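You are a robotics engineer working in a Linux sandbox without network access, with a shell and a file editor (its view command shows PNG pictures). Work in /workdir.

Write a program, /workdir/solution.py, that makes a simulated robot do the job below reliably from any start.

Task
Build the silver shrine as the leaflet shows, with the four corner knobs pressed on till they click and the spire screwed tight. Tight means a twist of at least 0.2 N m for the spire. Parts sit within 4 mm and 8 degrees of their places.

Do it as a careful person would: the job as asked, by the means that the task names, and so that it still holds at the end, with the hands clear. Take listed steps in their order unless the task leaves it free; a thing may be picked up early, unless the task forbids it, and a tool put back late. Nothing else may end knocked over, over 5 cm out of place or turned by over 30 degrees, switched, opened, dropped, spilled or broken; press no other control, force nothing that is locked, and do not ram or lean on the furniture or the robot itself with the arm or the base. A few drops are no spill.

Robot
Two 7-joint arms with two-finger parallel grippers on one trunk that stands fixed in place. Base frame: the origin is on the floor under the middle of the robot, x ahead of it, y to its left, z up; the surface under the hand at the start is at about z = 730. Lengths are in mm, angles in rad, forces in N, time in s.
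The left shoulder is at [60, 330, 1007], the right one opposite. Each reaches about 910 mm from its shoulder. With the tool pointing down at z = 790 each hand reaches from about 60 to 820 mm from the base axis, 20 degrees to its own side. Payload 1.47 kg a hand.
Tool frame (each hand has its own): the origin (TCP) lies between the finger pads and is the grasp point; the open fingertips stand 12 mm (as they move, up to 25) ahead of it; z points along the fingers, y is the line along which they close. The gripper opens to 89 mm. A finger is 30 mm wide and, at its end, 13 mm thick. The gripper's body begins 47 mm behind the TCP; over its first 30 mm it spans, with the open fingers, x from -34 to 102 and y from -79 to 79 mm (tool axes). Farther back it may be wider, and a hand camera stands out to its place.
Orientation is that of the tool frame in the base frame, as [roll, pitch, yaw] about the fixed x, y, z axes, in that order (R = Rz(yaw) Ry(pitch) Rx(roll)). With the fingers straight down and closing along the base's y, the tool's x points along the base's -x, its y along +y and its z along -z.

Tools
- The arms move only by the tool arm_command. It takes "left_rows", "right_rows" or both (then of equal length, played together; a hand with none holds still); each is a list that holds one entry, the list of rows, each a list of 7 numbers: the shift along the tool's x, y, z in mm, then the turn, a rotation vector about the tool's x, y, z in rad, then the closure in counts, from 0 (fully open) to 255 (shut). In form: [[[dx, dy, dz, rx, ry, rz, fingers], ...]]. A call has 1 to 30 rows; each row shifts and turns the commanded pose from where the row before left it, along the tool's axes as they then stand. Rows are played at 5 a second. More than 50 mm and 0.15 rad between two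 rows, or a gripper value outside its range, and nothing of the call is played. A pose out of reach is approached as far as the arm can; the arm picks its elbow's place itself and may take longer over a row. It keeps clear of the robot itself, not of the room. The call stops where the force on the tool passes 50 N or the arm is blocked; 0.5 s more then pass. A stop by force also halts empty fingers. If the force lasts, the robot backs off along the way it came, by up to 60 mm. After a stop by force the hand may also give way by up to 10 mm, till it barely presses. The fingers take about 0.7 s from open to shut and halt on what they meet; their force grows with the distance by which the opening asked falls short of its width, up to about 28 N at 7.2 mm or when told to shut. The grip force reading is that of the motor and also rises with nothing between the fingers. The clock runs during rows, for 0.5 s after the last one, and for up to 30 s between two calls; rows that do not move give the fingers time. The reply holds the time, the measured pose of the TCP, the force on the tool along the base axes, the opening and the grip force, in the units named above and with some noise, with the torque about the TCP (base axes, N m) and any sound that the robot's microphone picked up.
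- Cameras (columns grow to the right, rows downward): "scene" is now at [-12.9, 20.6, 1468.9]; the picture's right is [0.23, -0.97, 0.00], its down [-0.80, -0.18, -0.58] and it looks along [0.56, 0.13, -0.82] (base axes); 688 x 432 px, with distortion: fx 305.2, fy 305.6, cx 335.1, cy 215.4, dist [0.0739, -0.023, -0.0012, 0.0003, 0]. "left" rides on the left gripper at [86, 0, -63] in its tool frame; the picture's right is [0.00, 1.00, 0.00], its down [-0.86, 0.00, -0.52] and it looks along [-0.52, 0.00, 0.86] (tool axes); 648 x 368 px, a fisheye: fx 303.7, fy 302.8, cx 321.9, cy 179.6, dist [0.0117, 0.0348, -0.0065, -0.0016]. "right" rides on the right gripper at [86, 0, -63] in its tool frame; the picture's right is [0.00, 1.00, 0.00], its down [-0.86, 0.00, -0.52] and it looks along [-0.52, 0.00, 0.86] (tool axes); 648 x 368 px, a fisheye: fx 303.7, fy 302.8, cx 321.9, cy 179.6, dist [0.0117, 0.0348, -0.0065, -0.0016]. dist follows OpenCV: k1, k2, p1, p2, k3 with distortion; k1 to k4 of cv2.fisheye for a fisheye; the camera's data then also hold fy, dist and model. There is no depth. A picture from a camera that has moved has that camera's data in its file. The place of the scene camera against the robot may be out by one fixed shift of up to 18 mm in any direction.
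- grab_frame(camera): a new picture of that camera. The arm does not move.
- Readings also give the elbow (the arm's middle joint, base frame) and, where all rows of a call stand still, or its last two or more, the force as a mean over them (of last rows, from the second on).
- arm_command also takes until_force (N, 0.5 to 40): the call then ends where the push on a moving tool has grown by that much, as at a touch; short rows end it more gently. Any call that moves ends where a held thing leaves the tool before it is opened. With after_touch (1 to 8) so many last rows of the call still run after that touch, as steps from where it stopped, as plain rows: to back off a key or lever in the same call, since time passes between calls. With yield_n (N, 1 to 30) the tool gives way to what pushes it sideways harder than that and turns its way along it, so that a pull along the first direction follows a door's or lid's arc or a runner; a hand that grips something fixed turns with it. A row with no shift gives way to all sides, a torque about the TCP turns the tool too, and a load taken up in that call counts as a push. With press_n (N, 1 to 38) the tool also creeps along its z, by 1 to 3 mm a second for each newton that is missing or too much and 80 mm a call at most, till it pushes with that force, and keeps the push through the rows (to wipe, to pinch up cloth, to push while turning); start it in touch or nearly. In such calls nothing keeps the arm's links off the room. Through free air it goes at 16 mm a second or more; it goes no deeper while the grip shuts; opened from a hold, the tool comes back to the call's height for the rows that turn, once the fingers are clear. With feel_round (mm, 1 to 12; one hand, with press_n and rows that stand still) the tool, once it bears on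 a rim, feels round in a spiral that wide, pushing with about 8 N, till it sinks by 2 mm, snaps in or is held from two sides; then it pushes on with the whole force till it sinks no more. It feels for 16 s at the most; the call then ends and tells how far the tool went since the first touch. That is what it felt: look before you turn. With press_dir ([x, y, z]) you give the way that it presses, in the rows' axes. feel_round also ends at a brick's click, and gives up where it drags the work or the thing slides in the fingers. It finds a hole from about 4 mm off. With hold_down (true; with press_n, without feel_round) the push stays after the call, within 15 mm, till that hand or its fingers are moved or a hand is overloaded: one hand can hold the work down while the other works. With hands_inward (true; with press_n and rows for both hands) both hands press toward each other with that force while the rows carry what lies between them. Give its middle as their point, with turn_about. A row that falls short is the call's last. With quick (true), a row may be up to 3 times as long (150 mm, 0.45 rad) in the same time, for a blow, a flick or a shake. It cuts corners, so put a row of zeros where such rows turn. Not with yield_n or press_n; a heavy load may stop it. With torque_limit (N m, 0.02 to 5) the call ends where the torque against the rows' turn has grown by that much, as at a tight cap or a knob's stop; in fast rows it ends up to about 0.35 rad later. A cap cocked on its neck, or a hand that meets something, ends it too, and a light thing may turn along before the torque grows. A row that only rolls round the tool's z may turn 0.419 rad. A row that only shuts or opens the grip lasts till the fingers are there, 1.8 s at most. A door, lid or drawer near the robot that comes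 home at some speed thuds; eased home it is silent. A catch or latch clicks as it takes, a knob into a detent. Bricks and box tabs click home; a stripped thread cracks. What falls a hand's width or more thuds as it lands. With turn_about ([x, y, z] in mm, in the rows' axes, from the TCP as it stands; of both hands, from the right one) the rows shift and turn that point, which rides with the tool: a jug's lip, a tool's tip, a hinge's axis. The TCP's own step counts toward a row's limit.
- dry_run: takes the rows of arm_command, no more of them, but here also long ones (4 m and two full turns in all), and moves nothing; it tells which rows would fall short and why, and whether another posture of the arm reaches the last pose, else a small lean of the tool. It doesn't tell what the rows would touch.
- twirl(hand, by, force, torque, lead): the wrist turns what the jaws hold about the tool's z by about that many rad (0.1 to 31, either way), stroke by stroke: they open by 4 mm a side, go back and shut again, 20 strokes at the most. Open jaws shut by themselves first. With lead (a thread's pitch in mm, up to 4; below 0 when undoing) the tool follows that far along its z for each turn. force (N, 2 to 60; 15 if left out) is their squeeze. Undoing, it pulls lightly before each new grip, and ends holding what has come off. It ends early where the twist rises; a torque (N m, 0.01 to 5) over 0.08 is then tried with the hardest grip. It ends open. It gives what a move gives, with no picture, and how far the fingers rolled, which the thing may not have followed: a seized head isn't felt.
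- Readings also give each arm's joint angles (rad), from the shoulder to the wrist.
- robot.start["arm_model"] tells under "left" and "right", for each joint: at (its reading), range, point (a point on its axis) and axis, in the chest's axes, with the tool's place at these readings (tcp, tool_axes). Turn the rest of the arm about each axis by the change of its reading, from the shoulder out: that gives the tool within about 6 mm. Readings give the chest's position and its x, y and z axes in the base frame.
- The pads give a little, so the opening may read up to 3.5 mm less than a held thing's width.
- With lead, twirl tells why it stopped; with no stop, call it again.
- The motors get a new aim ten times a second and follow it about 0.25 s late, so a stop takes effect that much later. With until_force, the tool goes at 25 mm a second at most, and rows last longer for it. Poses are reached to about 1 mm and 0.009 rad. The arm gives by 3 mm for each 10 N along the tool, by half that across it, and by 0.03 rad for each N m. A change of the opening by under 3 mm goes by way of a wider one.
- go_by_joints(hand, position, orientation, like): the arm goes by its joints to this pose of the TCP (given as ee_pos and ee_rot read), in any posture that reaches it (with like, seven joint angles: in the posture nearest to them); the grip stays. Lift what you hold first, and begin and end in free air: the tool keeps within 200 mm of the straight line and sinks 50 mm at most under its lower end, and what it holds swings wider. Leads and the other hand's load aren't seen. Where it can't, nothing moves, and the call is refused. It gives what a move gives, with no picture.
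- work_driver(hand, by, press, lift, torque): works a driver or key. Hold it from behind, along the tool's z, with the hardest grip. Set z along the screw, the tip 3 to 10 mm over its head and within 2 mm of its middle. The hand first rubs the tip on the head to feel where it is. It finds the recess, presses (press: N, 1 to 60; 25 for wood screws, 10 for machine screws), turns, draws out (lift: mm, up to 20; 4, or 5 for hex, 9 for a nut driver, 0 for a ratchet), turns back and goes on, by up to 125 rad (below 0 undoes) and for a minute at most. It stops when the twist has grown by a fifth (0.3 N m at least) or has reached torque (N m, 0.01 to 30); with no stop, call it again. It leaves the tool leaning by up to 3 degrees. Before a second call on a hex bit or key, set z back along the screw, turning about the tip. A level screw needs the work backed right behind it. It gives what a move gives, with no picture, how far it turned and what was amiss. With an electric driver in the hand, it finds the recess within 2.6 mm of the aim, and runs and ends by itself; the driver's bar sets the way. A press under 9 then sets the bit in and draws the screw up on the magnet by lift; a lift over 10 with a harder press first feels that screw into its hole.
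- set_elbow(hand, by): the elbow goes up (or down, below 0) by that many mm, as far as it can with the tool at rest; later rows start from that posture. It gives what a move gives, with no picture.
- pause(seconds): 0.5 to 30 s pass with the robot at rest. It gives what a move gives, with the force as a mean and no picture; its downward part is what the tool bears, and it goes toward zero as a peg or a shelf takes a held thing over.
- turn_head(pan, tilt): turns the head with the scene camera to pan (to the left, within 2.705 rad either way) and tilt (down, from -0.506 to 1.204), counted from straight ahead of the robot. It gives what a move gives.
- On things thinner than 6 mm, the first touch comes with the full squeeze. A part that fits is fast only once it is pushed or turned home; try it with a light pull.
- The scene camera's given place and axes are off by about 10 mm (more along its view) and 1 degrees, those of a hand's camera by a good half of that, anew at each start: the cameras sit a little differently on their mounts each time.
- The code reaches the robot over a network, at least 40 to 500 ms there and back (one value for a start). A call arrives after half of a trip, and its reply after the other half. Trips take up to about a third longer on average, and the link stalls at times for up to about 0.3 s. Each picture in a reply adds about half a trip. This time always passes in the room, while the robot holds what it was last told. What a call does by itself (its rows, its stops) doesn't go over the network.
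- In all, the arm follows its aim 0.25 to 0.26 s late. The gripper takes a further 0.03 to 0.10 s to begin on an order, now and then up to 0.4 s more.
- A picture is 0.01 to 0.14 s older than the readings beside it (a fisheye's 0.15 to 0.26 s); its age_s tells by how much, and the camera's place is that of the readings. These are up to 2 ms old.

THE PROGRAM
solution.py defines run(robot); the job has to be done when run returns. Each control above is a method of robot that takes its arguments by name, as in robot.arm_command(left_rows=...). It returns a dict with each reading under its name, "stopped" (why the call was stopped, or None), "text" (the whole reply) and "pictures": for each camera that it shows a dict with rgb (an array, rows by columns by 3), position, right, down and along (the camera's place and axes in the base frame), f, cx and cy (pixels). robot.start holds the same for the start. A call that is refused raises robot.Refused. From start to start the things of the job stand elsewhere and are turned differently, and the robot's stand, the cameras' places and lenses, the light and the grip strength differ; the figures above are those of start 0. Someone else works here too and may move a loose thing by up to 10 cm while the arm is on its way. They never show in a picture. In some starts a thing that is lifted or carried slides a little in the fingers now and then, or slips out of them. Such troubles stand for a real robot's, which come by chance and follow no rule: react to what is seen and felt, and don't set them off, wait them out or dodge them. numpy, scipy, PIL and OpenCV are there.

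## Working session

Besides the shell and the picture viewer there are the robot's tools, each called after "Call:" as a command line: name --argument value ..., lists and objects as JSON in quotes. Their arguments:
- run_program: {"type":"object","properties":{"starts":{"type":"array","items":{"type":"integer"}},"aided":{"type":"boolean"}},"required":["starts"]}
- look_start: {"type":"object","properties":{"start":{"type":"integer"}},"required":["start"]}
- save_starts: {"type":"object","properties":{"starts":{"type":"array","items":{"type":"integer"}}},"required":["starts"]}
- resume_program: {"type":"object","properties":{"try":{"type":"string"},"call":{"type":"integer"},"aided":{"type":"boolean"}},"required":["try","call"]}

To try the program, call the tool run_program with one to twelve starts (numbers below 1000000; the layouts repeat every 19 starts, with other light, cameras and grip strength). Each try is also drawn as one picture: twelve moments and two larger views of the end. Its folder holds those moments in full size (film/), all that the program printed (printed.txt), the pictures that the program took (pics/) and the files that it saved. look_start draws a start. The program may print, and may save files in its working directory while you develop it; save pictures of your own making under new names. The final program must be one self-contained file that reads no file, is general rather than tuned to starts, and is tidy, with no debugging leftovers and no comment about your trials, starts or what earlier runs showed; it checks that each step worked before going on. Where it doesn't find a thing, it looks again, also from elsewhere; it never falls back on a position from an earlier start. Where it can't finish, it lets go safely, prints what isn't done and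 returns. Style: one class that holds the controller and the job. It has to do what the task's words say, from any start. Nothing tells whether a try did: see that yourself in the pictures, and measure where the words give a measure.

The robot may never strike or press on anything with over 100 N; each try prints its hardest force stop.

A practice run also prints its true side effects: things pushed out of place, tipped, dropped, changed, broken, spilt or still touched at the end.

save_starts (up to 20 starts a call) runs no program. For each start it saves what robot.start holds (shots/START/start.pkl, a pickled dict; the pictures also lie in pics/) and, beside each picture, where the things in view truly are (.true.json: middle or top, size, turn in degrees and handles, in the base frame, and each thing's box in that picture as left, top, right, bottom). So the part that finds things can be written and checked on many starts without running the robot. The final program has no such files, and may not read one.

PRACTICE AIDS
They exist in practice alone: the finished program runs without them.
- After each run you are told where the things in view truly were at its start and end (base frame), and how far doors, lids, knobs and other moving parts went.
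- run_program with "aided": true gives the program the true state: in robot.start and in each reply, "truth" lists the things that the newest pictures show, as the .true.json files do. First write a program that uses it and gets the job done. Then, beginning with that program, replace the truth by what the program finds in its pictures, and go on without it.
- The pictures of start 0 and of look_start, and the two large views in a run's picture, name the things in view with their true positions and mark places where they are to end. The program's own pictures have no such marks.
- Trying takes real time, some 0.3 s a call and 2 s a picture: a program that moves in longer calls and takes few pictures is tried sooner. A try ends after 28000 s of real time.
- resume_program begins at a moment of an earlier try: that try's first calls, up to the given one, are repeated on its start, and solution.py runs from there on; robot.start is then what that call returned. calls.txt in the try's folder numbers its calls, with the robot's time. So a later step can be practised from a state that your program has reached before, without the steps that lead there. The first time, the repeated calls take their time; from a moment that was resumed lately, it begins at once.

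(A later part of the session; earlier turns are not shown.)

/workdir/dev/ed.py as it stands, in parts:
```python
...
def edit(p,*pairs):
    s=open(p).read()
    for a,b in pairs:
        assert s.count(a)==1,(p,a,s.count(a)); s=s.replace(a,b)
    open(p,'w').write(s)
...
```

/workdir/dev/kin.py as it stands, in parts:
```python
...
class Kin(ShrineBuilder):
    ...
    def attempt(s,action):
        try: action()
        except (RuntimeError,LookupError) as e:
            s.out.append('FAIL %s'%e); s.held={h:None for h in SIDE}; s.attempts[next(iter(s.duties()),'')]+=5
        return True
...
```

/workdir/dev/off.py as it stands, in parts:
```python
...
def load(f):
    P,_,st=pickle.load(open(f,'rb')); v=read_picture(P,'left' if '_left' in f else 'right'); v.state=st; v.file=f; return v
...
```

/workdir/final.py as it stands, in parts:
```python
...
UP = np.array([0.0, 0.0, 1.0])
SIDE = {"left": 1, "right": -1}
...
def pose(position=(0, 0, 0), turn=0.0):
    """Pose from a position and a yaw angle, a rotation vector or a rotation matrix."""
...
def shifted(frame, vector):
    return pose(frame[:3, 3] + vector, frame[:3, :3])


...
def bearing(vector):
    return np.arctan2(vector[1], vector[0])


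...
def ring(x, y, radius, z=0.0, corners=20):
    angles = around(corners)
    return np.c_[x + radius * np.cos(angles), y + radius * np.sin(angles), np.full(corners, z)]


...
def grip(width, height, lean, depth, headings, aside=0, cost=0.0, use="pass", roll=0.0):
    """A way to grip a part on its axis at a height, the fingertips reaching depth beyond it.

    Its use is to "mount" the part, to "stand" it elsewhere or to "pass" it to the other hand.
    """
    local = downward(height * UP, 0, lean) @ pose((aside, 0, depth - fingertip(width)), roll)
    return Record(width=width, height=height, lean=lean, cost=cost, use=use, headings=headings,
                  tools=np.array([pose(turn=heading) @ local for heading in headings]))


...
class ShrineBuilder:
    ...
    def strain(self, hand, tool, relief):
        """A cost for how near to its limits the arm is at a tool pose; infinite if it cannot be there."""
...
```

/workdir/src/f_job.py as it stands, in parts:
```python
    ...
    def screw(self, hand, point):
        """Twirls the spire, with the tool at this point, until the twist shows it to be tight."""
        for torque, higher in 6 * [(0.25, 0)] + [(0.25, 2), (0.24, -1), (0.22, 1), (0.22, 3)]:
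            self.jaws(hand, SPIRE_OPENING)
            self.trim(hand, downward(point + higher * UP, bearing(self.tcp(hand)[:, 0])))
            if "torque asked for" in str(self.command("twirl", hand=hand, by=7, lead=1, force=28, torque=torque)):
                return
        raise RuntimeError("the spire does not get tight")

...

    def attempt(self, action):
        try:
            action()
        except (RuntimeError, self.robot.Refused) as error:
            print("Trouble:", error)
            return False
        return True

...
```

```bash
cd /workdir; cp -r src src_v4; awk 'length>120 {print FILENAME": "FNR": "length": "$0}' src/*.py; python3 -m pyflakes final.py 2>&1 | head; python3 -m pycodestyle --max-line-length=120 final.py 2>&1 | head; python3 - <<'E'
import ast,re,collections
s=open('final.py').read(); t=ast.parse(s)
names=[n.name for n in ast.walk(t) if isinstance(n,(ast.FunctionDef,ast.ClassDef))]+[x.id for n in t.body if isinstance(n,ast.Assign) for x in n.targets if isinstance(x,ast.Name)]
for n in names:
    c=len(re.findall(r'\b'+n+r'\b',s))
    if c<2: print('unused',n)
# unused args / locals
for f in ast.walk(t):
    if isinstance(f,ast.FunctionDef):
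        loads={n.id for n in ast.walk(f) if isinstance(n,ast.Name) and isinstance(n.ctx,ast.Load)}
        stores={n.id for n in ast.walk(f) if isinstance(n,ast.Name) and isinstance(n.ctx,ast.Store)}|{a.arg for a in f.args.args}
        u=stores-loads-{'_','self'}
        if u: print(f.name,u)
attrs=collections.Counter(n.attr for n in ast.walk(t) if isinstance(n,ast.Attribute) and isinstance(n.ctx,ast.Load))
st={n.attr for n in ast.walk(t) if isinstance(n,ast.Attribute) and isinstance(n.ctx,ast.Store)}|{k.arg for n in ast.walk(t) if isinstance(n,ast.Call) and getattr(n.func,'id','')=='Record' for k in n.keywords if k.arg}
print('attrs never read',[a for a in st if not attrs[a]])
E
grep -n "#" final.py | grep -v -- "-----" 
```

```text
src/e_plan.py: 109: 122:                 tools = [(move.hand, where @ move.tool @ pose((0, 0, -back))) for move in (take, put) for back in (0, 80)]
src/e_plan.py: 150: 123:                     lying = pose(turn=turn - bearing(part.pose[:, 2])) @ pose(turn=part.pose[:3, :3]) @ pose(-shape.middle)
src/e_plan.py: 191: 121:                 costs = {hand: sum(self.strain(hand, frame, relief) for frame in (shifted(tool, 50 * UP), tool, way[-1]))
src/f_job.py: 118: 121:             circles = np.vstack([(0, 0, 0), *[ring(0, 0, radius, corners=8) for radius in (0.8, 1.4)], np.zeros((2, 3))])
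python3.13: No module named pyflakes
python3.13: No module named pycodestyle
unused __init__
attrs never read ['height']
28:OVERHEAD = 0.54  # the pitch at which a hand's camera looks straight down
31:SPIRE_SHOULDER = 7.5  # height on the unscrewed spire that its shoulder, where fingertips hold best, comes down to
32:FINGER = ((9, 8, 0), (15, 42, 8), (24, 52, 42))  # thickness, from and to how far behind the tip
35:MARGINS = ((12, 0), (7, 0.3), (4, 0.8), (2, 1.6), (0, 4))  # room around the hand, and its cost
36:LEVEL = (3, 3, 0.05, 0.001, 0.001, 0.04)  # how far a thing that stands level may shift and turn in a fit
37:# Tool poses over the platform: turn, pitch, height, shift ahead and aside.
377:# Where parts stand in the tray's racks, and how many lie loose.
388:# The leaflet's steps: the kind of part, the thing that it goes on and its places there.
```

```bash
cd /workdir; export OMP_NUM_THREADS=1 OPENBLAS_NUM_THREADS=1; grep -n "\.height" src/*.py dev/tail.py dev/kin.py | head; PYTHONPATH=dev python3 - <<'E'
from ed import *
edit('src/e_plan.py',
("""                tools = [(move.hand, where @ move.tool @ pose((0, 0, -back))) for move in (take, put) for back in (0, 80)]
""","""                tools = [(move.hand, where @ move.tool @ pose((0, 0, -back)))
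                         for move in (take, put) for back in (0, 80)]
"""),
("""                    lying = pose(turn=turn - bearing(part.pose[:, 2])) @ pose(turn=part.pose[:3, :3]) @ pose(-shape.middle)
""","""                    lying = pose(turn=turn - bearing(part.pose[:, 2])) @ pose(turn=part.pose[:3, :3])
                    lying = lying @ pose(-shape.middle)
"""),
("""                costs = {hand: sum(self.strain(hand, frame, relief) for frame in (shifted(tool, 50 * UP), tool, way[-1]))
                         for hand in SIDE}
""","""                frames = (shifted(tool, 50 * UP), tool, way[-1])
                costs = {hand: sum(self.strain(hand, frame, relief) for frame in frames) for hand in SIDE}
"""))
edit('src/f_job.py',
("""            circles = np.vstack([(0, 0, 0), *[ring(0, 0, radius, corners=8) for radius in (0.8, 1.4)], np.zeros((2, 3))])
""","""            circles = np.vstack([(0, 0, 0), ring(0, 0, 0.8, corners=8), ring(0, 0, 1.4, corners=8), np.zeros((2, 3))])
"""),
("""        for torque, higher in 6 * [(0.25, 0)] + [(0.25, 2), (0.24, -1), (0.22, 1), (0.22, 3)]:
""","""        for torque, higher in 7 * [(0.25, 0)] + [(0.25, -1), (0.24, 1), (0.23, -1), (0.22, 1), (0.22, 3), (0.22, 0)]:
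"""),
("""        except (RuntimeError, self.robot.Refused) as error:
""","""        except Exception as error:
"""),
("""    def attempt(self, action):
""","""    def attempt(self, action):
        \"\"\"Runs an action; whatever goes wrong in it is reported, so that the job can go on or end safely.\"\"\"
"""))
edit('src/a_head.py',
("Record(width=width, height=height, lean=lean,","Record(width=width, lean=lean,"))
E
sh dev/build.sh; awk 'length>120' final.py; cd dev; time python3 kin.py 3 | tail -20
```

```text
1938 final.py
3 56s arcR0.4 seaL1.2 cusL2.8 vasL0.3 vasR1.1 raiR0.7 raiR0.8 pilL0.3 pilR0.4 pilR0.4 pilR0.2 canR0.5 knoL1.2(10s) knoR1.6 knoR1.8 knoR5.3/-0.40 gabR1.9 gabR1.9 domL0.9 spiR0.4 brace left o40 1.5 z[-0.  -0.8 -0.6] x[-0.   0.6 -0.8] q[ 0.3 -0.3 -0.   2.7  1.3  0.9  0.9]
real	0m58.873s
user	0m56.098s
sys	0m2.446s
```

```bash
cd /workdir; cp final.py solution.py; python3 -c "import solution; print(solution.run)"; md5sum solution.py
```

```text
<function run at 0x7fb33bf81c60>
50068ec2684f777cab54b5279b27ba6c  solution.py
```

Call:
run_program --starts '[212,213,214,215,216,217,218,219,220,221,222,223]' --aided false

```text
start 212: the program ran to its end; ended at 1937 s after 1063 calls; force stops 0; side effects: none; picture: runs/041_start212/film.png
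truly, at the start (base frame, mm): shrine platform middle [350.0, 11.0, 763.0], turned -89.0 degrees; pillar middle [525.0, -139.0, 820.0], turned -89.0 degrees; pillar middle [527.0, -194.0, 820.0], turned -89.0 degrees; pillar middle [528.0, -249.0, 820.0], turned -89.0 degrees; pillar middle [529.0, -304.0, 820.0], turned -89.0 degrees; railing middle [346.0, -174.0, 772.0], turned -89.0 degrees; railing middle [349.0, -284.0, 772.0], turned -89.0 degrees; red arch middle [532.0, -29.0, 802.0], turned -89.0 degrees; lotus seat middle [476.0, 230.0, 768.0], turned -89.0 degrees; velvet cushion middle [589.0, 271.0, 749.0], turned -117.0 degrees; little vase middle [478.0, 67.0, 769.0], turned -89.0 degrees; little vase middle [532.0, 68.0, 769.0], turned -89.0 degrees; canopy middle [310.0, 283.0, 788.0], turned -53.0 degrees; shrine dome middle [463.0, 324.0, 766.0], turned -89.0 degrees; gable middle [426.0, -172.0, 778.0], turned -89.0 degrees; gable middle [429.0, -282.0, 778.0], turned -89.0 degrees
truly, at the end (base frame, mm): shrine platform middle [350.0, 11.0, 763.0], turned -89.0 degrees; pillar middle [311.0, -66.0, 836.0], turned -89.0 degrees; pillar middle [411.0, 87.0, 836.0], turned 1.0 degrees; pillar middle [307.0, 85.0, 836.0], turned 1.0 degrees; railing middle [359.0, 87.0, 788.0], turned 2.0 degrees; red arch middle [413.0, 13.0, 818.0], turned -89.0 degrees; lotus seat middle [369.0, 12.0, 788.0], turned 107.0 degrees; velvet cushion middle [369.0, 13.0, 810.0], turned -140.0 degrees; little vase middle [319.0, 46.0, 791.0], turned 17.0 degrees; little vase middle [319.0, -26.0, 791.0], turned 167.0 degrees; canopy middle [361.0, 10.0, 929.0], turned -89.0 degrees; shrine dome middle [361.0, 10.0, 943.0], turned -127.0 degrees; gable middle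 [309.0, 9.0, 911.0], turned 91.0 degrees; gable middle [413.0, 11.0, 911.0], turned 91.0 degrees; corner knob middle [311.0, -66.0, 913.0], turned -69.0 degrees; corner knob middle [307.0, 85.0, 913.0], turned -9.0 degrees

start 213: the program ran to its end; ended at 1782 s after 1085 calls; force stops 0; side effects: none; picture: runs/041_start213/film.png
truly, at the start (base frame, mm): shrine platform middle [356.0, 74.0, 763.0], turned 84.0 degrees; pillar middle [561.0, -99.0, 820.0], turned -90.0 degrees; pillar middle [561.0, -154.0, 820.0], turned -90.0 degrees; pillar middle [560.0, -209.0, 820.0], turned -90.0 degrees; pillar middle [560.0, -264.0, 820.0], turned -90.0 degrees; railing middle [381.0, -129.0, 772.0], turned -90.0 degrees; railing middle [380.0, -239.0, 772.0], turned -90.0 degrees; red arch middle [571.0, 10.0, 802.0], turned -90.0 degrees; lotus seat middle [522.0, 271.0, 768.0], turned -90.0 degrees; velvet cushion middle [589.0, 370.0, 754.0], turned -137.0 degrees; little vase middle [520.0, 108.0, 769.0], turned -90.0 degrees; little vase middle [574.0, 108.0, 769.0], turned -90.0 degrees; canopy middle [349.0, 348.0, 788.0], turned -171.0 degrees; shrine dome middle [513.0, 366.0, 766.0], turned -90.0 degrees; gable middle [461.0, -129.0, 778.0], turned -90.0 degrees; gable middle [460.0, -239.0, 778.0], turned -90.0 degrees
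truly, at the end (base frame, mm): shrine platform middle [357.0, 75.0, 763.0], turned 84.0 degrees; pillar middle [303.0, 156.0, 836.0], turned -96.0 degrees; pillar middle [286.0, 7.0, 836.0], turned -96.0 degrees; railing middle [354.0, 150.0, 788.0], turned 174.0 degrees; red arch middle [295.0, 82.0, 818.0], turned 84.0 degrees; canopy middle [347.0, 76.0, 929.0], turned -97.0 degrees; shrine dome middle [346.0, 77.0, 943.0], turned -132.0 degrees; gable middle [295.0, 83.0, 911.0], turned 83.0 degrees; gable middle [398.0, 71.0, 911.0], turned 83.0 degrees; corner knob middle [286.0, 7.0, 913.0], turned -152.0 degrees; corner knob middle [406.0, 145.0, 913.0], turned 29.0 degrees; corner knob middle [390.0, -4.0, 913.0], turned 14.0 degrees; corner knob middle [303.0, 156.0, 913.0], turned -84.0 degrees; spire middle [347.0, 76.0, 985.0], turned 100.0 degrees; blue name plate middle [417.0, 555.0, 766.0], turned -90.0 degrees; red name plate middle [465.0, 555.0, 766.0], turned -90.0 degrees

start 214: the program ran to its end; ended at 2491 s after 1270 calls; force stops 0; side effects: none; picture: runs/041_start214/film.png
truly, at the start (base frame, mm): shrine platform middle [452.0, -59.0, 763.0], turned -91.0 degrees; pillar middle [621.0, -215.0, 820.0], turned -91.0 degrees; pillar middle [621.0, -270.0, 820.0], turned -91.0 degrees; pillar middle [620.0, -325.0, 820.0], turned -91.0 degrees; pillar middle [620.0, -380.0, 820.0], turned -91.0 degrees; railing middle [441.0, -244.0, 772.0], turned -91.0 degrees; railing middle [440.0, -354.0, 772.0], turned -91.0 degrees; red arch middle [633.0, -105.0, 802.0], turned -91.0 degrees; lotus seat middle [585.0, 155.0, 768.0], turned -91.0 degrees; velvet cushion middle [589.0, 65.0, 754.0], turned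 -91.0 degrees; little vase middle [581.0, -7.0, 769.0], turned -91.0 degrees; little vase middle [635.0, -8.0, 769.0], turned -91.0 degrees; canopy middle [431.0, 218.0, 788.0], turned 45.0 degrees; shrine dome middle [640.0, 271.0, 766.0], turned 160.0 degrees; gable middle [521.0, -244.0, 778.0], turned -91.0 degrees; gable middle [520.0, -354.0, 778.0], turned -91.0 degrees
truly, at the end (base frame, mm): shrine platform middle [453.0, -59.0, 763.0], turned -90.0 degrees; pillar middle [412.0, -134.0, 836.0], turned -90.0 degrees; pillar middle [412.0, 17.0, 836.0], turned -1.0 degrees; railing middle [464.0, -134.0, 788.0], turned 0.0 degrees; lotus seat middle [472.0, -59.0, 788.0], turned 105.0 degrees; little vase middle [423.0, -23.0, 791.0], turned -1.0 degrees; little vase middle [423.0, -95.0, 791.0], turned -60.0 degrees; canopy middle [464.0, -58.0, 929.0], turned 90.0 degrees; shrine dome middle [464.0, -58.0, 943.0], turned 119.0 degrees; gable middle [516.0, -58.0, 911.0], turned -90.0 degrees; gable middle [412.0, -58.0, 911.0], turned -91.0 degrees; corner knob middle [412.0, 17.0, 913.0], turned -117.0 degrees; corner knob middle [517.0, 16.0, 913.0], turned -136.0 degrees; corner knob middle [516.0, -135.0, 913.0], turned 128.0 degrees; corner knob middle [412.0, -134.0, 913.0], turned -105.0 degrees; spire middle [464.0, -58.0, 985.0], turned 85.0 degrees
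Trouble: the left hand was stopped on its way: stopped (left hand): the held thing left the tool; the commanded pose is now the measured one
Trouble: the right hand finds no way

start 215: the program ran to its end; ended at 1471 s after 777 calls; force stops 0; side effects: none; picture: runs/041_start215/film.png
truly, at the start (base frame, mm): shrine platform middle [345.0, 122.0, 763.0], turned -91.0 degrees; pillar middle [514.0, -35.0, 820.0], turned -91.0 degrees; pillar middle [513.0, -90.0, 820.0], turned -91.0 degrees; pillar middle [513.0, -145.0, 820.0], turned -91.0 degrees; pillar middle [512.0, -200.0, 820.0], turned -91.0 degrees; railing middle [334.0, -63.0, 772.0], turned -91.0 degrees; railing middle [333.0, -173.0, 772.0], turned -91.0 degrees; red arch middle [525.0, 75.0, 802.0], turned -91.0 degrees; lotus seat middle [478.0, 335.0, 768.0], turned -91.0 degrees; velvet cushion middle [470.0, 76.0, 754.0], turned 180.0 degrees; little vase middle [474.0, 173.0, 769.0], turned -91.0 degrees; little vase middle [528.0, 172.0, 769.0], turned -91.0 degrees; canopy middle [303.0, 360.0, 788.0], turned -79.0 degrees; shrine dome middle [550.0, 413.0, 766.0], turned 79.0 degrees; gable middle [414.0, -64.0, 778.0], turned -91.0 degrees; gable middle [412.0, -174.0, 778.0], turned -91.0 degrees
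truly, at the end (base frame, mm): shrine platform middle [345.0, 122.0, 763.0], turned -91.0 degrees; pillar middle [514.0, -35.0, 820.0], turned -91.0 degrees; pillar middle [513.0, -90.0, 820.0], turned -91.0 degrees; pillar middle [513.0, -145.0, 820.0], turned -91.0 degrees; pillar middle [512.0, -200.0, 820.0], turned -91.0 degrees; railing middle [356.0, 197.0, 788.0], turned -1.0 degrees; railing middle [429.0, -484.0, 732.0], turned -45.0 degrees; red arch middle [408.0, 121.0, 818.0], turned -90.0 degrees; lotus seat middle [363.0, 121.0, 788.0], turned 89.0 degrees; velvet cushion middle [363.0, 120.0, 810.0], turned -174.0 degrees; little vase middle [314.0, 158.0, 791.0], turned -1.0 degrees; little vase middle [313.0, 86.0, 791.0], turned 149.0 degrees; canopy middle [303.0, 360.0, 788.0], turned -79.0 degrees; shrine dome middle [550.0, 413.0, 766.0], turned 79.0 degrees; gable middle [414.0, -64.0, 778.0], turned -91.0 degrees; gable middle [412.0, -174.0, 778.0], turned -91.0 degrees
Trouble: the right hand was stopped on its way: stopped (right hand): the held thing left the tool; the commanded pose is now the measured one
Trouble: the railing could not be gripped
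Trouble: the railing could not be gripped
Trouble: the railing could not be gripped
Trouble: the railing could not be gripped
Trouble: the railing could not be gripped
Trouble: the railing could not be gripped
Not done: railing, pillar, canopy, knob, gable, dome, spire, spire tight

start 216: the program ran to its end; ended at 1947 s after 1129 calls; force stops 0; side effects: none; picture: runs/041_start216/film.png
truly, at the start (base frame, mm): shrine platform middle [501.0, -48.0, 763.0], turned -90.0 degrees; pillar middle [672.0, -203.0, 820.0], turned -90.0 degrees; pillar middle [672.0, -258.0, 820.0], turned -90.0 degrees; pillar middle [672.0, -313.0, 820.0], turned -90.0 degrees; pillar middle [672.0, -368.0, 820.0], turned -90.0 degrees; railing middle [492.0, -233.0, 772.0], turned -90.0 degrees; railing middle [492.0, -343.0, 772.0], turned -90.0 degrees; red arch middle [682.0, -93.0, 802.0], turned -90.0 degrees; lotus seat middle [632.0, 167.0, 768.0], turned -90.0 degrees; velvet cushion middle [637.0, 77.0, 754.0], turned -90.0 degrees; little vase middle [630.0, 5.0, 769.0], turned -90.0 degrees; little vase middle [684.0, 5.0, 769.0], turned -90.0 degrees; canopy middle [464.0, 221.0, 788.0], turned -124.0 degrees; shrine dome middle [619.0, 286.0, 766.0], turned 12.0 degrees; gable middle [572.0, -233.0, 778.0], turned -90.0 degrees; gable middle [572.0, -343.0, 778.0], turned -90.0 degrees
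truly, at the end (base frame, mm): shrine platform middle [502.0, -48.0, 763.0], turned -90.0 degrees; pillar middle [461.0, 27.0, 836.0], turned -89.0 degrees; pillar middle [462.0, -123.0, 836.0], turned 0.0 degrees; railing middle [513.0, -123.0, 788.0], turned 0.0 degrees; lotus seat middle [522.0, -47.0, 788.0], turned 107.0 degrees; velvet cushion middle [521.0, -48.0, 810.0], turned -102.0 degrees; little vase middle [472.0, -84.0, 791.0], turned 150.0 degrees; little vase middle [471.0, -12.0, 791.0], turned -119.0 degrees; canopy middle [514.0, -48.0, 929.0], turned 90.0 degrees; shrine dome middle [513.0, -48.0, 943.0], turned -24.0 degrees; gable middle [565.0, -47.0, 911.0], turned -90.0 degrees; gable middle [462.0, -48.0, 911.0], turned -90.0 degrees; corner knob middle [461.0, 27.0, 913.0], turned -96.0 degrees; corner knob middle [566.0, -122.0, 913.0], turned 147.0 degrees; corner knob middle [565.0, 28.0, 913.0], turned -161.0 degrees; corner knob middle [462.0, -123.0, 913.0], turned -120.0 degrees

start 217: the program ran to its end; ended at 2008 s after 1158 calls; force stops 0; side effects: none; picture: runs/041_start217/film.png
truly, at the start (base frame, mm): shrine platform middle [501.0, 52.0, 763.0], turned -90.0 degrees; pillar middle [672.0, -103.0, 820.0], turned -90.0 degrees; pillar middle [672.0, -158.0, 820.0], turned -90.0 degrees; pillar middle [672.0, -213.0, 820.0], turned -90.0 degrees; pillar middle [672.0, -268.0, 820.0], turned -90.0 degrees; railing middle [492.0, -133.0, 772.0], turned -90.0 degrees; railing middle [492.0, -243.0, 772.0], turned -90.0 degrees; red arch middle [682.0, 7.0, 802.0], turned -90.0 degrees; lotus seat middle [632.0, 267.0, 768.0], turned -90.0 degrees; velvet cushion middle [711.0, 289.0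, 754.0], turned 150.0 degrees; little vase middle [630.0, 105.0, 769.0], turned -90.0 degrees; little vase middle [684.0, 105.0, 769.0], turned -90.0 degrees; canopy middle [484.0, 278.0, 788.0], turned -176.0 degrees; shrine dome middle [579.0, 418.0, 766.0], turned 113.0 degrees; gable middle [572.0, -133.0, 778.0], turned -90.0 degrees; gable middle [572.0, -243.0, 778.0], turned -90.0 degrees
truly, at the end (base frame, mm): shrine platform middle [502.0, 52.0, 763.0], turned -90.0 degrees; pillar middle [461.0, 127.0, 836.0], turned -90.0 degrees; pillar middle [460.0, -23.0, 836.0], turned -178.0 degrees; railing middle [513.0, 127.0, 788.0], turned 0.0 degrees; lotus seat middle [521.0, 53.0, 788.0], turned 89.0 degrees; velvet cushion middle [521.0, 53.0, 810.0], turned 134.0 degrees; little vase middle [471.0, 17.0, 791.0], turned 150.0 degrees; little vase middle [471.0, 89.0, 791.0], turned -136.0 degrees; canopy middle [513.0, 53.0, 929.0], turned 90.0 degrees; shrine dome middle [513.0, 53.0, 943.0], turned 164.0 degrees; gable middle [565.0, 52.0, 911.0], turned -90.0 degrees; gable middle [461.0, 53.0, 911.0], turned -91.0 degrees; corner knob middle [461.0, 127.0, 913.0], turned -110.0 degrees; corner knob middle [565.0, 128.0, 913.0], turned -1.0 degrees; corner knob middle [565.0, -23.0, 913.0], turned -47.0 degrees; corner knob middle [460.0, -23.0, 913.0], turned 27.0 degrees

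start 218: the program ran to its end; ended at 1742 s after 1070 calls; force stops 0; side effects: none; picture: runs/041_start218/film.png
truly, at the start (base frame, mm): shrine platform middle [401.0, 92.0, 763.0], turned -90.0 degrees; pillar middle [573.0, -62.0, 820.0], turned -90.0 degrees; pillar middle [573.0, -117.0, 820.0], turned -90.0 degrees; pillar middle [573.0, -172.0, 820.0], turned -90.0 degrees; pillar middle [574.0, -227.0, 820.0], turned -90.0 degrees; railing middle [393.0, -93.0, 772.0], turned -90.0 degrees; railing middle [394.0, -203.0, 772.0], turned -90.0 degrees; red arch middle [582.0, 48.0, 802.0], turned -90.0 degrees; lotus seat middle [530.0, 308.0, 768.0], turned -90.0 degrees; velvet cushion middle [536.0, 37.0, 754.0], turned 138.0 degrees; little vase middle [529.0, 145.0, 769.0], turned -90.0 degrees; little vase middle [583.0, 146.0, 769.0], turned -90.0 degrees; canopy middle [390.0, 332.0, 788.0], turned -90.0 degrees; shrine dome middle [586.0, 478.0, 760.0], turned -32.0 degrees; gable middle [473.0, -93.0, 778.0], turned -90.0 degrees; gable middle [474.0, -203.0, 778.0], turned -90.0 degrees
truly, at the end (base frame, mm): shrine platform middle [402.0, 92.0, 763.0], turned -90.0 degrees; pillar middle [361.0, 167.0, 836.0], turned 0.0 degrees; pillar middle [361.0, 17.0, 836.0], turned 0.0 degrees; railing middle [413.0, 167.0, 788.0], turned 0.0 degrees; lotus seat middle [421.0, 92.0, 788.0], turned 90.0 degrees; little vase middle [370.0, 128.0, 791.0], turned 0.0 degrees; little vase middle [371.0, 56.0, 791.0], turned 149.0 degrees; canopy middle [413.0, 92.0, 929.0], turned 90.0 degrees; shrine dome middle [413.0, 92.0, 943.0], turned 20.0 degrees; gable middle [361.0, 92.0, 911.0], turned -90.0 degrees;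 gable middle [465.0, 92.0, 911.0], turned -91.0 degrees; corner knob middle [465.0, 17.0, 913.0], turned 165.0 degrees; corner knob middle [361.0, 167.0, 913.0], turned 179.0 degrees; corner knob middle [360.0, 17.0, 913.0], turned 176.0 degrees; corner knob middle [465.0, 167.0, 913.0], turned -124.0 degrees; spire middle [413.0, 92.0, 985.0], turned 106.0 degrees

start 219: the program ran to its end; ended at 1841 s after 1125 calls; force stops 0; side effects: none; picture: runs/041_start219/film.png
truly, at the start (base frame, mm): shrine platform middle [377.0, 91.0, 763.0], turned 174.0 degrees; pillar middle [572.0, -53.0, 820.0], turned -90.0 degrees; pillar middle [572.0, -108.0, 820.0], turned -90.0 degrees; pillar middle [572.0, -163.0, 820.0], turned -90.0 degrees; pillar middle [572.0, -218.0, 820.0], turned -90.0 degrees; railing middle [392.0, -83.0, 772.0], turned -90.0 degrees; railing middle [392.0, -193.0, 772.0], turned -90.0 degrees; red arch middle [582.0, 57.0, 802.0], turned -90.0 degrees; lotus seat middle [532.0, 317.0, 768.0], turned -90.0 degrees; velvet cushion middle [655.0, 368.0, 747.0], turned 70.0 degrees; little vase middle [530.0, 155.0, 769.0], turned -90.0 degrees; little vase middle [584.0, 155.0, 769.0], turned -90.0 degrees; canopy middle [392.0, 342.0, 788.0], turned -90.0 degrees; shrine dome middle [525.0, 242.0, 766.0], turned -97.0 degrees; gable middle [472.0, -83.0, 778.0], turned -90.0 degrees; gable middle [472.0, -193.0, 778.0], turned -90.0 degrees
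truly, at the end (base frame, mm): shrine platform middle [377.0, 92.0, 763.0], turned 174.0 degrees; pillar middle [307.0, 141.0, 836.0], turned -96.0 degrees; pillar middle [295.0, 37.0, 836.0], turned -6.0 degrees; railing middle [301.0, 89.0, 788.0], turned -97.0 degrees; canopy middle [375.0, 80.0, 929.0], turned -7.0 degrees; shrine dome middle [375.0, 80.0, 943.0], turned -107.0 degrees; gable middle [381.0, 132.0, 911.0], turned -6.0 degrees; gable middle [369.0, 28.0, 911.0], turned 173.0 degrees; corner knob middle [445.0, 20.0, 913.0], turned -168.0 degrees; corner knob middle [456.0, 124.0, 913.0], turned 116.0 degrees; corner knob middle [307.0, 141.0, 913.0], turned -15.0 degrees; corner knob middle [295.0, 37.0, 913.0], turned -27.0 degrees; spire middle [375.0, 80.0, 985.0], turned -76.0 degrees; blue name plate middle [417.0, 605.0, 766.0], turned -90.0 degrees; red name plate middle [465.0, 605.0, 766.0], turned -90.0 degrees; yellow name plate middle [513.0, 605.0, 766.0], turned -90.0 degrees
Trouble: the hand finds no way to the canopy

start 220: the program ran to its end; ended at 1692 s after 1052 calls; force stops 0; side effects: none; picture: runs/041_start220/film.png
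truly, at the start (base frame, mm): shrine platform middle [419.0, 7.0, 763.0], turned -114.0 degrees; pillar middle [617.0, -150.0, 820.0], turned -90.0 degrees; pillar middle [617.0, -205.0, 820.0], turned -90.0 degrees; pillar middle [617.0, -260.0, 820.0], turned -90.0 degrees; pillar middle [617.0, -315.0, 820.0], turned -90.0 degrees; railing middle [437.0, -179.0, 772.0], turned -90.0 degrees; railing middle [437.0, -289.0, 772.0], turned -90.0 degrees; red arch middle [628.0, -40.0, 802.0], turned -90.0 degrees; lotus seat middle [579.0, 220.0, 768.0], turned -90.0 degrees; velvet cushion middle [678.0, 261.0, 754.0], turned 166.0 degrees; little vase middle [576.0, 58.0, 769.0], turned -90.0 degrees; little vase middle [630.0, 57.0, 769.0], turned -90.0 degrees; canopy middle [439.0, 246.0, 788.0], turned -90.0 degrees; shrine dome middle [612.0, 369.0, 766.0], turned -15.0 degrees; gable middle [517.0, -180.0, 778.0], turned -90.0 degrees; gable middle [517.0, -290.0, 778.0], turned -90.0 degrees
truly, at the end (base frame, mm): shrine platform middle [419.0, 7.0, 763.0], turned -114.0 degrees; pillar middle [412.0, 93.0, 836.0], turned -114.0 degrees; pillar middle [351.0, -45.0, 836.0], turned -113.0 degrees; pillar middle [447.0, -87.0, 836.0], turned -24.0 degrees; railing middle [460.0, 72.0, 788.0], turned -24.0 degrees; railing middle [399.0, -65.0, 788.0], turned -24.0 degrees; lotus seat middle [437.0, -1.0, 788.0], turned 111.0 degrees; little vase middle [376.0, -13.0, 791.0], turned -85.0 degrees; little vase middle [405.0, 52.0, 791.0], turned -9.0 degrees; canopy middle [429.0, 3.0, 929.0], turned -114.0 degrees; shrine dome middle [430.0, 3.0, 943.0], turned 24.0 degrees; gable middle [477.0, -18.0, 911.0], turned 66.0 degrees; gable middle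 [381.0, 24.0, 911.0], turned 66.0 degrees; corner knob middle [412.0, 93.0, 913.0], turned 90.0 degrees; corner knob middle [507.0, 50.0, 913.0], turned 117.0 degrees; corner knob middle [447.0, -87.0, 913.0], turned 130.0 degrees

start 221: the program ran to its end; ended at 2395 s after 1240 calls; force stops 0; side effects: none; picture: runs/041_start221/film.png
truly, at the start (base frame, mm): shrine platform middle [448.0, -13.0, 763.0], turned -91.0 degrees; pillar middle [616.0, -171.0, 820.0], turned -91.0 degrees; pillar middle [615.0, -226.0, 820.0], turned -91.0 degrees; pillar middle [615.0, -281.0, 820.0], turned -91.0 degrees; pillar middle [614.0, -336.0, 820.0], turned -91.0 degrees; railing middle [436.0, -198.0, 772.0], turned -91.0 degrees; railing middle [434.0, -308.0, 772.0], turned -91.0 degrees; red arch middle [628.0, -61.0, 802.0], turned -91.0 degrees; lotus seat middle [582.0, 200.0, 768.0], turned -91.0 degrees; velvet cushion middle [586.0, 109.0, 754.0], turned -91.0 degrees; little vase middle [577.0, 37.0, 769.0], turned -91.0 degrees; little vase middle [631.0, 36.0, 769.0], turned -91.0 degrees; canopy middle [399.0, 225.0, 788.0], turned -89.0 degrees; shrine dome middle [606.0, 321.0, 766.0], turned -15.0 degrees; gable middle [516.0, -199.0, 778.0], turned -91.0 degrees; gable middle [514.0, -309.0, 778.0], turned -91.0 degrees
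truly, at the end (base frame, mm): shrine platform middle [449.0, -13.0, 763.0], turned -91.0 degrees; pillar middle [407.0, -88.0, 836.0], turned 1.0 degrees; pillar middle [409.0, 62.0, 836.0], turned -1.0 degrees; lotus seat middle [469.0, -14.0, 788.0], turned 104.0 degrees; little vase middle [419.0, 23.0, 791.0], turned -2.0 degrees; little vase middle [418.0, -49.0, 791.0], turned 165.0 degrees; canopy middle [461.0, -14.0, 929.0], turned -91.0 degrees; shrine dome middle [461.0, -15.0, 943.0], turned -65.0 degrees; gable middle [409.0, -14.0, 911.0], turned 89.0 degrees; gable middle [513.0, -15.0, 911.0], turned 89.0 degrees; corner knob middle [409.0, 62.0, 913.0], turned -111.0 degrees; corner knob middle [512.0, -89.0, 913.0], turned 155.0 degrees; corner knob middle [407.0, -88.0, 913.0], turned -6.0 degrees; corner knob middle [513.0, 61.0, 913.0], turned 15.0 degrees; spire middle [461.0, -14.0, 985.0], turned -15.0 degrees; blue name plate middle [467.0, 505.0, 766.0], turned -90.0 degrees
Trouble: the right hand was stopped on its way: stopped (right hand): the held thing left the tool; the commanded pose is now the measured one
Trouble: the pillar could not be gripped

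start 222: the program ran to its end; ended at 2005 s after 1082 calls; force stops 0; side effects: none; picture: runs/041_start222/film.png
truly, at the start (base frame, mm): shrine platform middle [351.0, 52.0, 763.0], turned -90.0 degrees; pillar middle [522.0, -103.0, 820.0], turned -90.0 degrees; pillar middle [522.0, -158.0, 820.0], turned -90.0 degrees; pillar middle [522.0, -213.0, 820.0], turned -90.0 degrees; pillar middle [522.0, -268.0, 820.0], turned -90.0 degrees; railing middle [342.0, -133.0, 772.0], turned -90.0 degrees; railing middle [342.0, -243.0, 772.0], turned -90.0 degrees; red arch middle [532.0, 7.0, 802.0], turned -90.0 degrees; lotus seat middle [482.0, 267.0, 768.0], turned -90.0 degrees; velvet cushion middle [533.0, 399.0, 754.0], turned 106.0 degrees; little vase middle [480.0, 105.0, 769.0], turned -90.0 degrees; little vase middle [534.0, 105.0, 769.0], turned -90.0 degrees; canopy middle [322.0, 319.0, 788.0], turned -84.0 degrees; shrine dome middle [602.0, 312.0, 760.0], turned 9.0 degrees; gable middle [422.0, -133.0, 778.0], turned -90.0 degrees; gable middle [422.0, -243.0, 778.0], turned -90.0 degrees
truly, at the end (base frame, mm): shrine platform middle [351.0, 52.0, 763.0], turned -90.0 degrees; pillar middle [310.0, -23.0, 836.0], turned -90.0 degrees; pillar middle [310.0, 127.0, 836.0], turned -90.0 degrees; lotus seat middle [371.0, 51.0, 788.0], turned 105.0 degrees; little vase middle [321.0, 16.0, 791.0], turned 150.0 degrees; little vase middle [320.0, 88.0, 791.0], turned -119.0 degrees; canopy middle [363.0, 51.0, 929.0], turned -90.0 degrees; shrine dome middle [363.0, 51.0, 943.0], turned -21.0 degrees; gable middle [311.0, 51.0, 911.0], turned 90.0 degrees; gable middle [415.0, 51.0, 911.0], turned 90.0 degrees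; corner knob middle [310.0, -23.0, 913.0], turned -34.0 degrees; corner knob middle [415.0, -24.0, 913.0], turned 45.0 degrees; corner knob middle [310.0, 127.0, 913.0], turned -44.0 degrees; corner knob middle [415.0, 127.0, 913.0], turned 140.0 degrees; spire middle [363.0, 51.0, 985.0], turned -23.0 degrees; blue name plate middle [367.0, 555.0, 766.0], turned -90.0 degrees

start 223: the program ran to its end; ended at 2160 s after 1068 calls; force stops 0; side effects: none; picture: runs/041_start223/film.png
truly, at the start (base frame, mm): shrine platform middle [451.0, 102.0, 763.0], turned -90.0 degrees; pillar middle [622.0, -53.0, 820.0], turned -90.0 degrees; pillar middle [622.0, -108.0, 820.0], turned -90.0 degrees; pillar middle [622.0, -163.0, 820.0], turned -90.0 degrees; pillar middle [622.0, -218.0, 820.0], turned -90.0 degrees; railing middle [442.0, -83.0, 772.0], turned -90.0 degrees; railing middle [442.0, -193.0, 772.0], turned -90.0 degrees; red arch middle [632.0, 57.0, 802.0], turned -90.0 degrees; lotus seat middle [582.0, 317.0, 768.0], turned -90.0 degrees; velvet cushion middle [664.0, 337.0, 754.0], turned -122.0 degrees; little vase middle [580.0, 154.0, 769.0], turned -90.0 degrees; little vase middle [634.0, 154.0, 769.0], turned -90.0 degrees; canopy middle [412.0, 315.0, 788.0], turned -161.0 degrees; shrine dome middle [535.0, 490.0, 759.0], turned -149.0 degrees; gable middle [522.0, -83.0, 778.0], turned -90.0 degrees; gable middle [522.0, -193.0, 778.0], turned -90.0 degrees
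truly, at the end (base frame, mm): shrine platform middle [452.0, 102.0, 763.0], turned -90.0 degrees; pillar middle [411.0, 177.0, 836.0], turned -90.0 degrees; pillar middle [411.0, 27.0, 836.0], turned 0.0 degrees; railing middle [463.0, 177.0, 788.0], turned 0.0 degrees; lotus seat middle [471.0, 102.0, 788.0], turned 90.0 degrees; little vase middle [420.0, 66.0, 791.0], turned 150.0 degrees; little vase middle [421.0, 137.0, 791.0], turned -135.0 degrees; canopy middle [463.0, 102.0, 929.0], turned 90.0 degrees; shrine dome middle [463.0, 101.0, 943.0], turned -85.0 degrees; gable middle [411.0, 102.0, 911.0], turned -91.0 degrees; gable middle [515.0, 101.0, 911.0], turned -91.0 degrees; corner knob middle [411.0, 27.0, 913.0], turned -21.0 degrees; corner knob middle [516.0, 176.0, 913.0], turned 147.0 degrees; corner knob middle [411.0, 177.0, 913.0], turned 161.0 degrees; corner knob middle [515.0, 26.0, 913.0], turned -21.0 degrees; spire middle [463.0, 102.0, 985.0], turned -113.0 degrees
```

View /workdir/runs/041_start215/film.png

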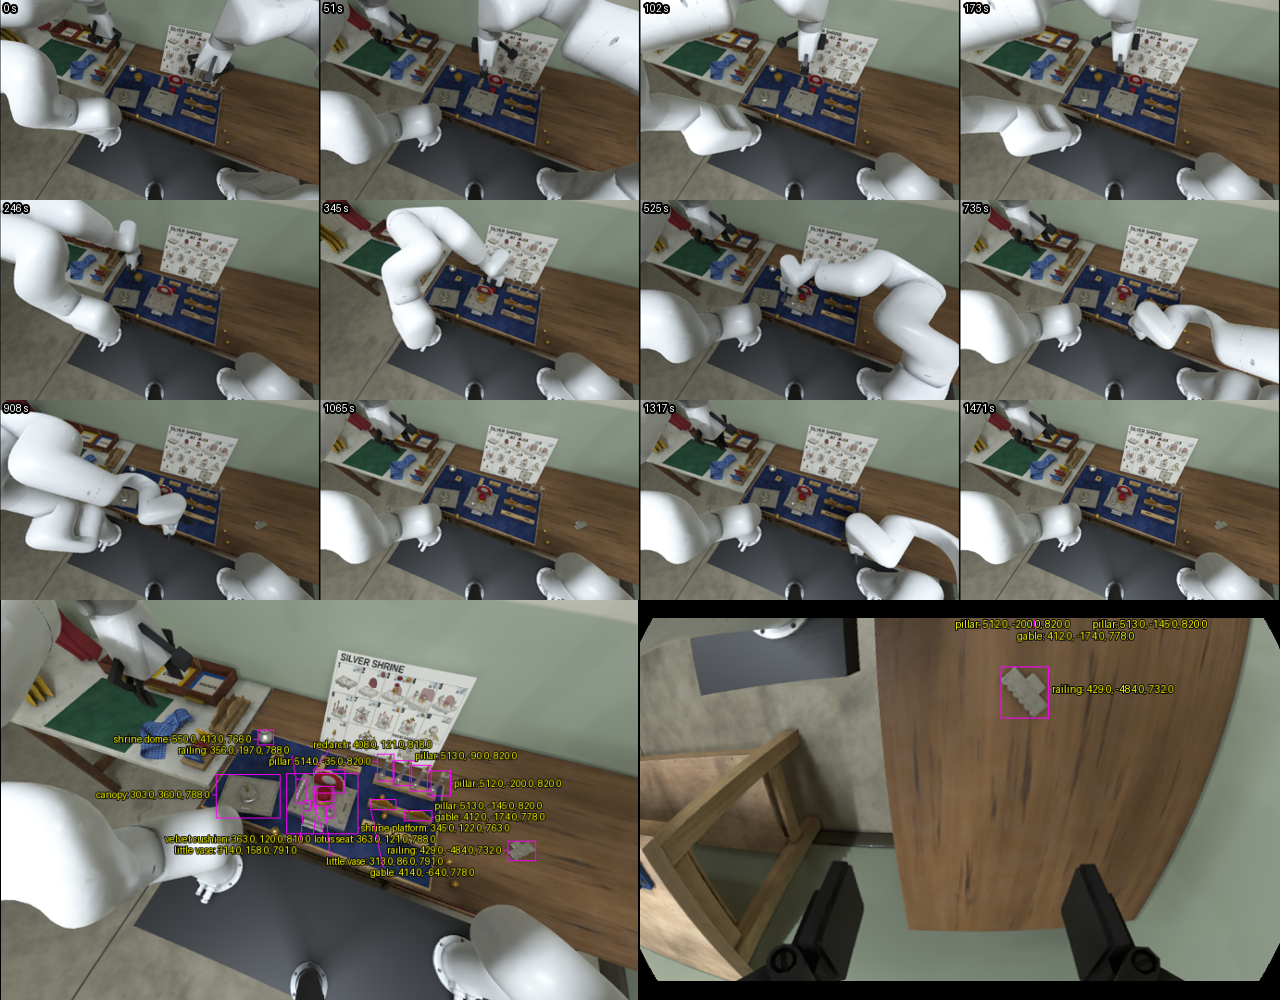

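```bash
cd /workdir; ls runs/041_start215 runs/041_start215/film; ls runs/041_start215/pics | wc -l; ls runs/041_start215/pics | tail -12; sed -n 330,520p runs/041_start215/calls.txt | awk '{printf "%s:%s:%s ", $1,$2,substr($4,1,6)} END {print ""}'
```

```text
runs/041_start215:
calls.txt
film
film.png
pics
printed.txt
solution.py

runs/041_start215/film:
00_0s.png
01_51s.png
02_102s.png
03_173s.png
04_246s.png
05_345s.png
06_525s.png
07_735s.png
08_908s.png
09_1065s.png
10_1317s.png
11_1471s.png
278
811_right.json
811_right.png
816_right.json
816_right.png
821_right.json
821_right.png
824_right.json
824_right.png
830_right.json
830_right.png
834_right.json
834_right.png
330:521.4:arm_co 331:522.2:arm_co 332:525.2:arm_co 333:526.2:arm_co 334:527.3:pause 335:529.9:arm_co 336:531.1:arm_co 337:532.2:pause 338:533.6:arm_co 339:536.6:go_by_ 340:537.7:pause 341:537.8:grab_f 342:541.2:go_by_ 343:542.8:arm_co 344:543.9:pause 345:544.0:grab_f 346:546.7:go_by_ 347:547.7:arm_co 348:548.8:pause 349:548.9:grab_f 350:550.4:arm_co 351:551.5:pause 352:553.9:arm_co 353:554.7:arm_co 354:555.5:arm_co 355:556.5:arm_co 356:557.6:pause 357:559.2:arm_co 358:560.2:arm_co 359:561.1:arm_co 360:563.2:go_by_ 361:564.3:pause 362:564.4:grab_f 363:566.0:arm_co 364:566.8:arm_co 365:567.6:arm_co 366:568.4:arm_co 367:569.2:arm_co 368:570.9:arm_co 369:572.3:arm_co 370:576.5:arm_co 371:579.1:arm_co 372:581.4:arm_co 373:583.5:go_by_ 374:584.3:arm_co 375:585.4:pause 376:586.4:arm_co 377:587.5:pause 378:588.9:arm_co 379:590.0:pause 380:593.3:go_by_ 381:595.5:arm_co 382:596.6:pause 383:596.7:grab_f 384:597.8:arm_co 385:598.9:pause 386:600.7:go_by_ 387:602.3:arm_co 388:603.4:pause 389:603.5:grab_f 390:606.7:go_by_ 391:607.5:arm_co 392:608.6:pause 393:608.7:grab_f 394:611.9:go_by_ 395:613.0:pause 396:613.1:grab_f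 397:616.3:go_by_ 398:617.5:pause 399:617.6:grab_f 400:634.3:arm_co 401:639.2:go_by_ 402:640.3:pause 403:640.4:grab_f 404:643.5:go_by_ 405:644.6:pause 406:644.7:grab_f 407:647.9:go_by_ 408:649.0:pause 409:649.2:grab_f 410:668.9:go_by_ 411:669.9:arm_co 412:671.0:pause 413:671.0:grab_f 414:674.2:go_by_ 415:675.3:pause 416:675.4:grab_f 417:678.6:go_by_ 418:679.8:pause 419:679.9:grab_f 420:697.2:arm_co 421:703.0:go_by_ 422:704.0:pause 423:704.1:grab_f 424:707.0:go_by_ 425:708.1:pause 426:708.1:grab_f 427:710.6:go_by_ 428:711.7:pause 429:711.8:grab_f 430:714.3:go_by_ 431:715.4:pause 432:715.5:grab_f 433:733.5:go_by_ 434:735.1:arm_co 435:736.2:pause 436:736.3:grab_f 437:739.4:go_by_ 438:740.6:pause 439:740.7:grab_f 440:744.4:go_by_ 441:745.5:pause 442:745.6:grab_f 443:763.1:arm_co 444:766.0:go_by_ 445:772.2:go_by_ 446:775.2:arm_co 447:776.3:pause 448:776.4:grab_f 449:779.1:go_by_ 450:780.3:pause 451:780.4:grab_f 452:783.3:go_by_ 453:784.3:arm_co 454:785.4:pause 455:785.5:grab_f 456:786.9:arm_co 457:788.0:pause 458:789.0:arm_co 459:791.5:arm_co 460:792.3:arm_co 461:793.1:arm_co 462:794.1:arm_co 463:795.1:arm_co 464:796.2:pause 465:797.2:arm_co 466:798.3:pause 467:800.9:arm_co 468:802.1:arm_co 469:803.2:pause 470:804.1:arm_co 471:807.1:go_by_ 472:808.2:pause 473:808.3:grab_f 474:812.0:go_by_ 475:813.1:pause 476:813.2:grab_f 477:816.4:go_by_ 478:817.5:pause 479:817.6:grab_f 480:835.2:arm_co 481:840.4:go_by_ 482:846.8:go_by_ 483:849.8:arm_co 484:850.9:pause 485:851.0:grab_f 486:853.8:go_by_ 487:854.9:pause 488:855.0:grab_f 489:858.0:go_by_ 490:859.0:arm_co 491:860.1:pause 492:860.2:grab_f 493:863.4:arm_co 494:868.0:go_by_ 495:869.1:pause 496:869.2:grab_f 497:874.3:go_by_ 498:875.3:arm_co 499:876.4:pause 500:876.5:grab_f 501:877.9:arm_co 502:879.0:pause 503:879.8:arm_co 504:882.2:arm_co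 505:883.3:arm_co 506:884.1:arm_co 507:884.9:arm_co 508:885.7:arm_co 509:886.7:arm_co 510:887.8:pause 511:888.8:arm_co 512:889.9:pause 513:892.6:arm_co 514:894.9:arm_co 515:897.7:go_by_ 516:900.2:go_by_ 517:903.2:arm_co 518:904.3:pause 519:904.4:grab_f 520:908.2:go_by_ 
```

```bash
cd /workdir; python3 - <<'E'
import glob,json,cv2,numpy as np,os
fs=sorted(glob.glob('runs/041_start215/pics/*.png'))
print(len(fs)); print(json.load(open(fs[60][:-3]+'json')))
for i,f in enumerate(fs):
    j=json.load(open(f[:-3]+'json'))
    if i>=55: print(i,os.path.basename(f)[:-4],np.round(j['position']).astype(int).tolist(),end=' | ')
E
head -3 runs/041_start215/calls.txt; cat runs/041_start215/printed.txt
```

```text
139
{'position': [268.7, 46.8, 915.2], 'right': [0.0141, 0.9999, 0.0022], 'down': [0.8544, -0.0132, 0.5196], 'along': [0.5195, -0.0055, -0.8545], 'f': 303.7, 'cx': 321.9, 'cy': 179.6, 'fy': 302.8, 'dist': [0.0117, 0.0348, -0.0065, -0.0016], 'model': 'fisheye', 'age_s': 0.188}
55 349_right [334, 22, 909] | 56 365_right [271, 196, 914] | 57 381_right [356, 122, 1051] | 58 385_right [429, -168, 932] | 59 389_right [333, -88, 909] | 60 403_right [269, 47, 915] | 61 425_right [356, 122, 1051] | 62 431_right [428, -168, 932] | 63 435_right [379, -274, 928] | 64 438_right [453, -132, 928] | 65 442_right [297, -107, 928] | 66 446_right [352, -270, 933] | 67 449_right [418, -125, 933] | 68 453_right [260, -109, 933] | 69 457_right [342, -505, 902] | 70 460_right [492, -449, 902] | 71 463_right [392, -325, 901] | 72 468_right [250, -292, 1004] | 73 471_right [445, -265, 1005] | 74 474_right [442, -78, 1004] | 75 477_right [245, -58, 1004] | 76 482_right [242, -63, 904] | 77 485_right [193, 88, 905] | 78 488_right [127, -5, 931] | 79 495_left [178, 119, 923] | 80 498_left [262, 12,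 924] | 81 502_left [186, -67, 901] | 82 520_left [123, 20, 949] | 83 523_left [192, -74, 924] | 84 527_left [240, 80, 925] | 85 533_right [180, -48, 923] | 86 536_right [265, 56, 923] | 87 541_right [205, 160, 863] | 88 545_right [153, -48, 926] | 89 549_right [211, 137, 896] | 90 568_left [129, 46, 953] | 91 572_left [203, -44, 928] | 92 575_left [243, 112, 928] | 93 579_left [178, -57, 921] | 94 582_left [263, 48, 921] | 95 586_left [194, 130, 895] | 96 603_left [125, 38, 949] | 97 606_left [195, -54, 924] | 98 609_left [240, 101, 925] | 99 613_left [126, 27, 947] | 100 616_left [170, -66, 923] | 101 621_left [261, 34, 870] | 102 625_left [110, 21, 1039] | 103 629_left [184, -112, 1004] | 104 632_left [310, 28, 1004] | 105 635_left [179, 177, 1003] | 106 644_right [304, -347, 903] | 107 648_right [276, -162, 875] | 108 653_right [184, -248, 937] | 109 657_right [188, -227, 992] | 110 662_right [175, -82, 890] | 111 668_right [272, -222, 848] | 112 684_right [305, -365, 944] | 113 688_right [262, -123, 890] | 114 693_right [190, -235, 1031] | 115 700_left [182, -25, 889] | 116 704_left [300, -205, 864] | 117 709_left [231, -301, 843] | 118 713_left [183, -22, 894] | 119 717_left [301, -201, 867] | 120 722_left [243, -286, 844] | 121 734_right [320, -314, 918] | 122 738_right [229, -96, 937] | 123 743_right [123, -192, 928] | 124 748_right [183, -251, 948] | 125 753_right [318, -207, 887] | 126 757_right [275, -140, 868] | 127 763_right [181, -256, 948] | 128 768_right [290, -178, 957] | 129 772_right [279, -151, 878] | 130 780_left [193, -219, 952] | 131 785_left [182, -202, 951] | 132 790_left [287, -223, 861] | 133 811_right [183, -256, 949] | 134 816_right [241, -117, 961] | 135 821_right [197, -229, 952] | 136 824_right [167, -194, 952] | 137 830_right [306, -204,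 888] | 138 834_right [173, -100, 850] | 1 1.2 s arm_command
2 3.5 s go_by_joints
3 4.6 s arm_command
Trouble: the right hand was stopped on its way: stopped (right hand): the held thing left the tool; the commanded pose is now the measured one
Trouble: the railing could not be gripped
Trouble: the railing could not be gripped
Trouble: the railing could not be gripped
Trouble: the railing could not be gripped
Trouble: the railing could not be gripped
Trouble: the railing could not be gripped
Not done: railing, pillar, canopy, knob, gable, dome, spire, spire tight
```

```bash
cd /workdir; cat > dev/sheet2.py <<'E'
import glob,sys,cv2,numpy as np,os
run=sys.argv[1]; idx=[int(a) for a in sys.argv[2].split(',')]; cols=int(sys.argv[3]) if len(sys.argv)>3 else 3
fs=sorted(glob.glob(f'/workdir/runs/{run}/pics/*.png'),key=lambda f:int(os.path.basename(f).split('_')[0]))
ims=[]
for i in idx:
    im=cv2.imread(fs[i]); im=cv2.resize(im,(1500//cols,int(1500/cols*368/648))); cv2.putText(im,f'{i} {os.path.basename(fs[i])[:-4]}',(5,18),0,0.6,(0,255,255),2); ims.append(im)
while len(ims)%cols: ims.append(ims[0]*0)
cv2.imwrite('/tmp/sheet.png',np.vstack([np.hstack(ims[i:i+cols]) for i in range(0,len(ims),cols)]))
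E
python3 dev/sheet2.py 041_start215 62,63,64,65,66,67,68,69,70,71,72,73,76,77,78
```

```text
(no output)
```

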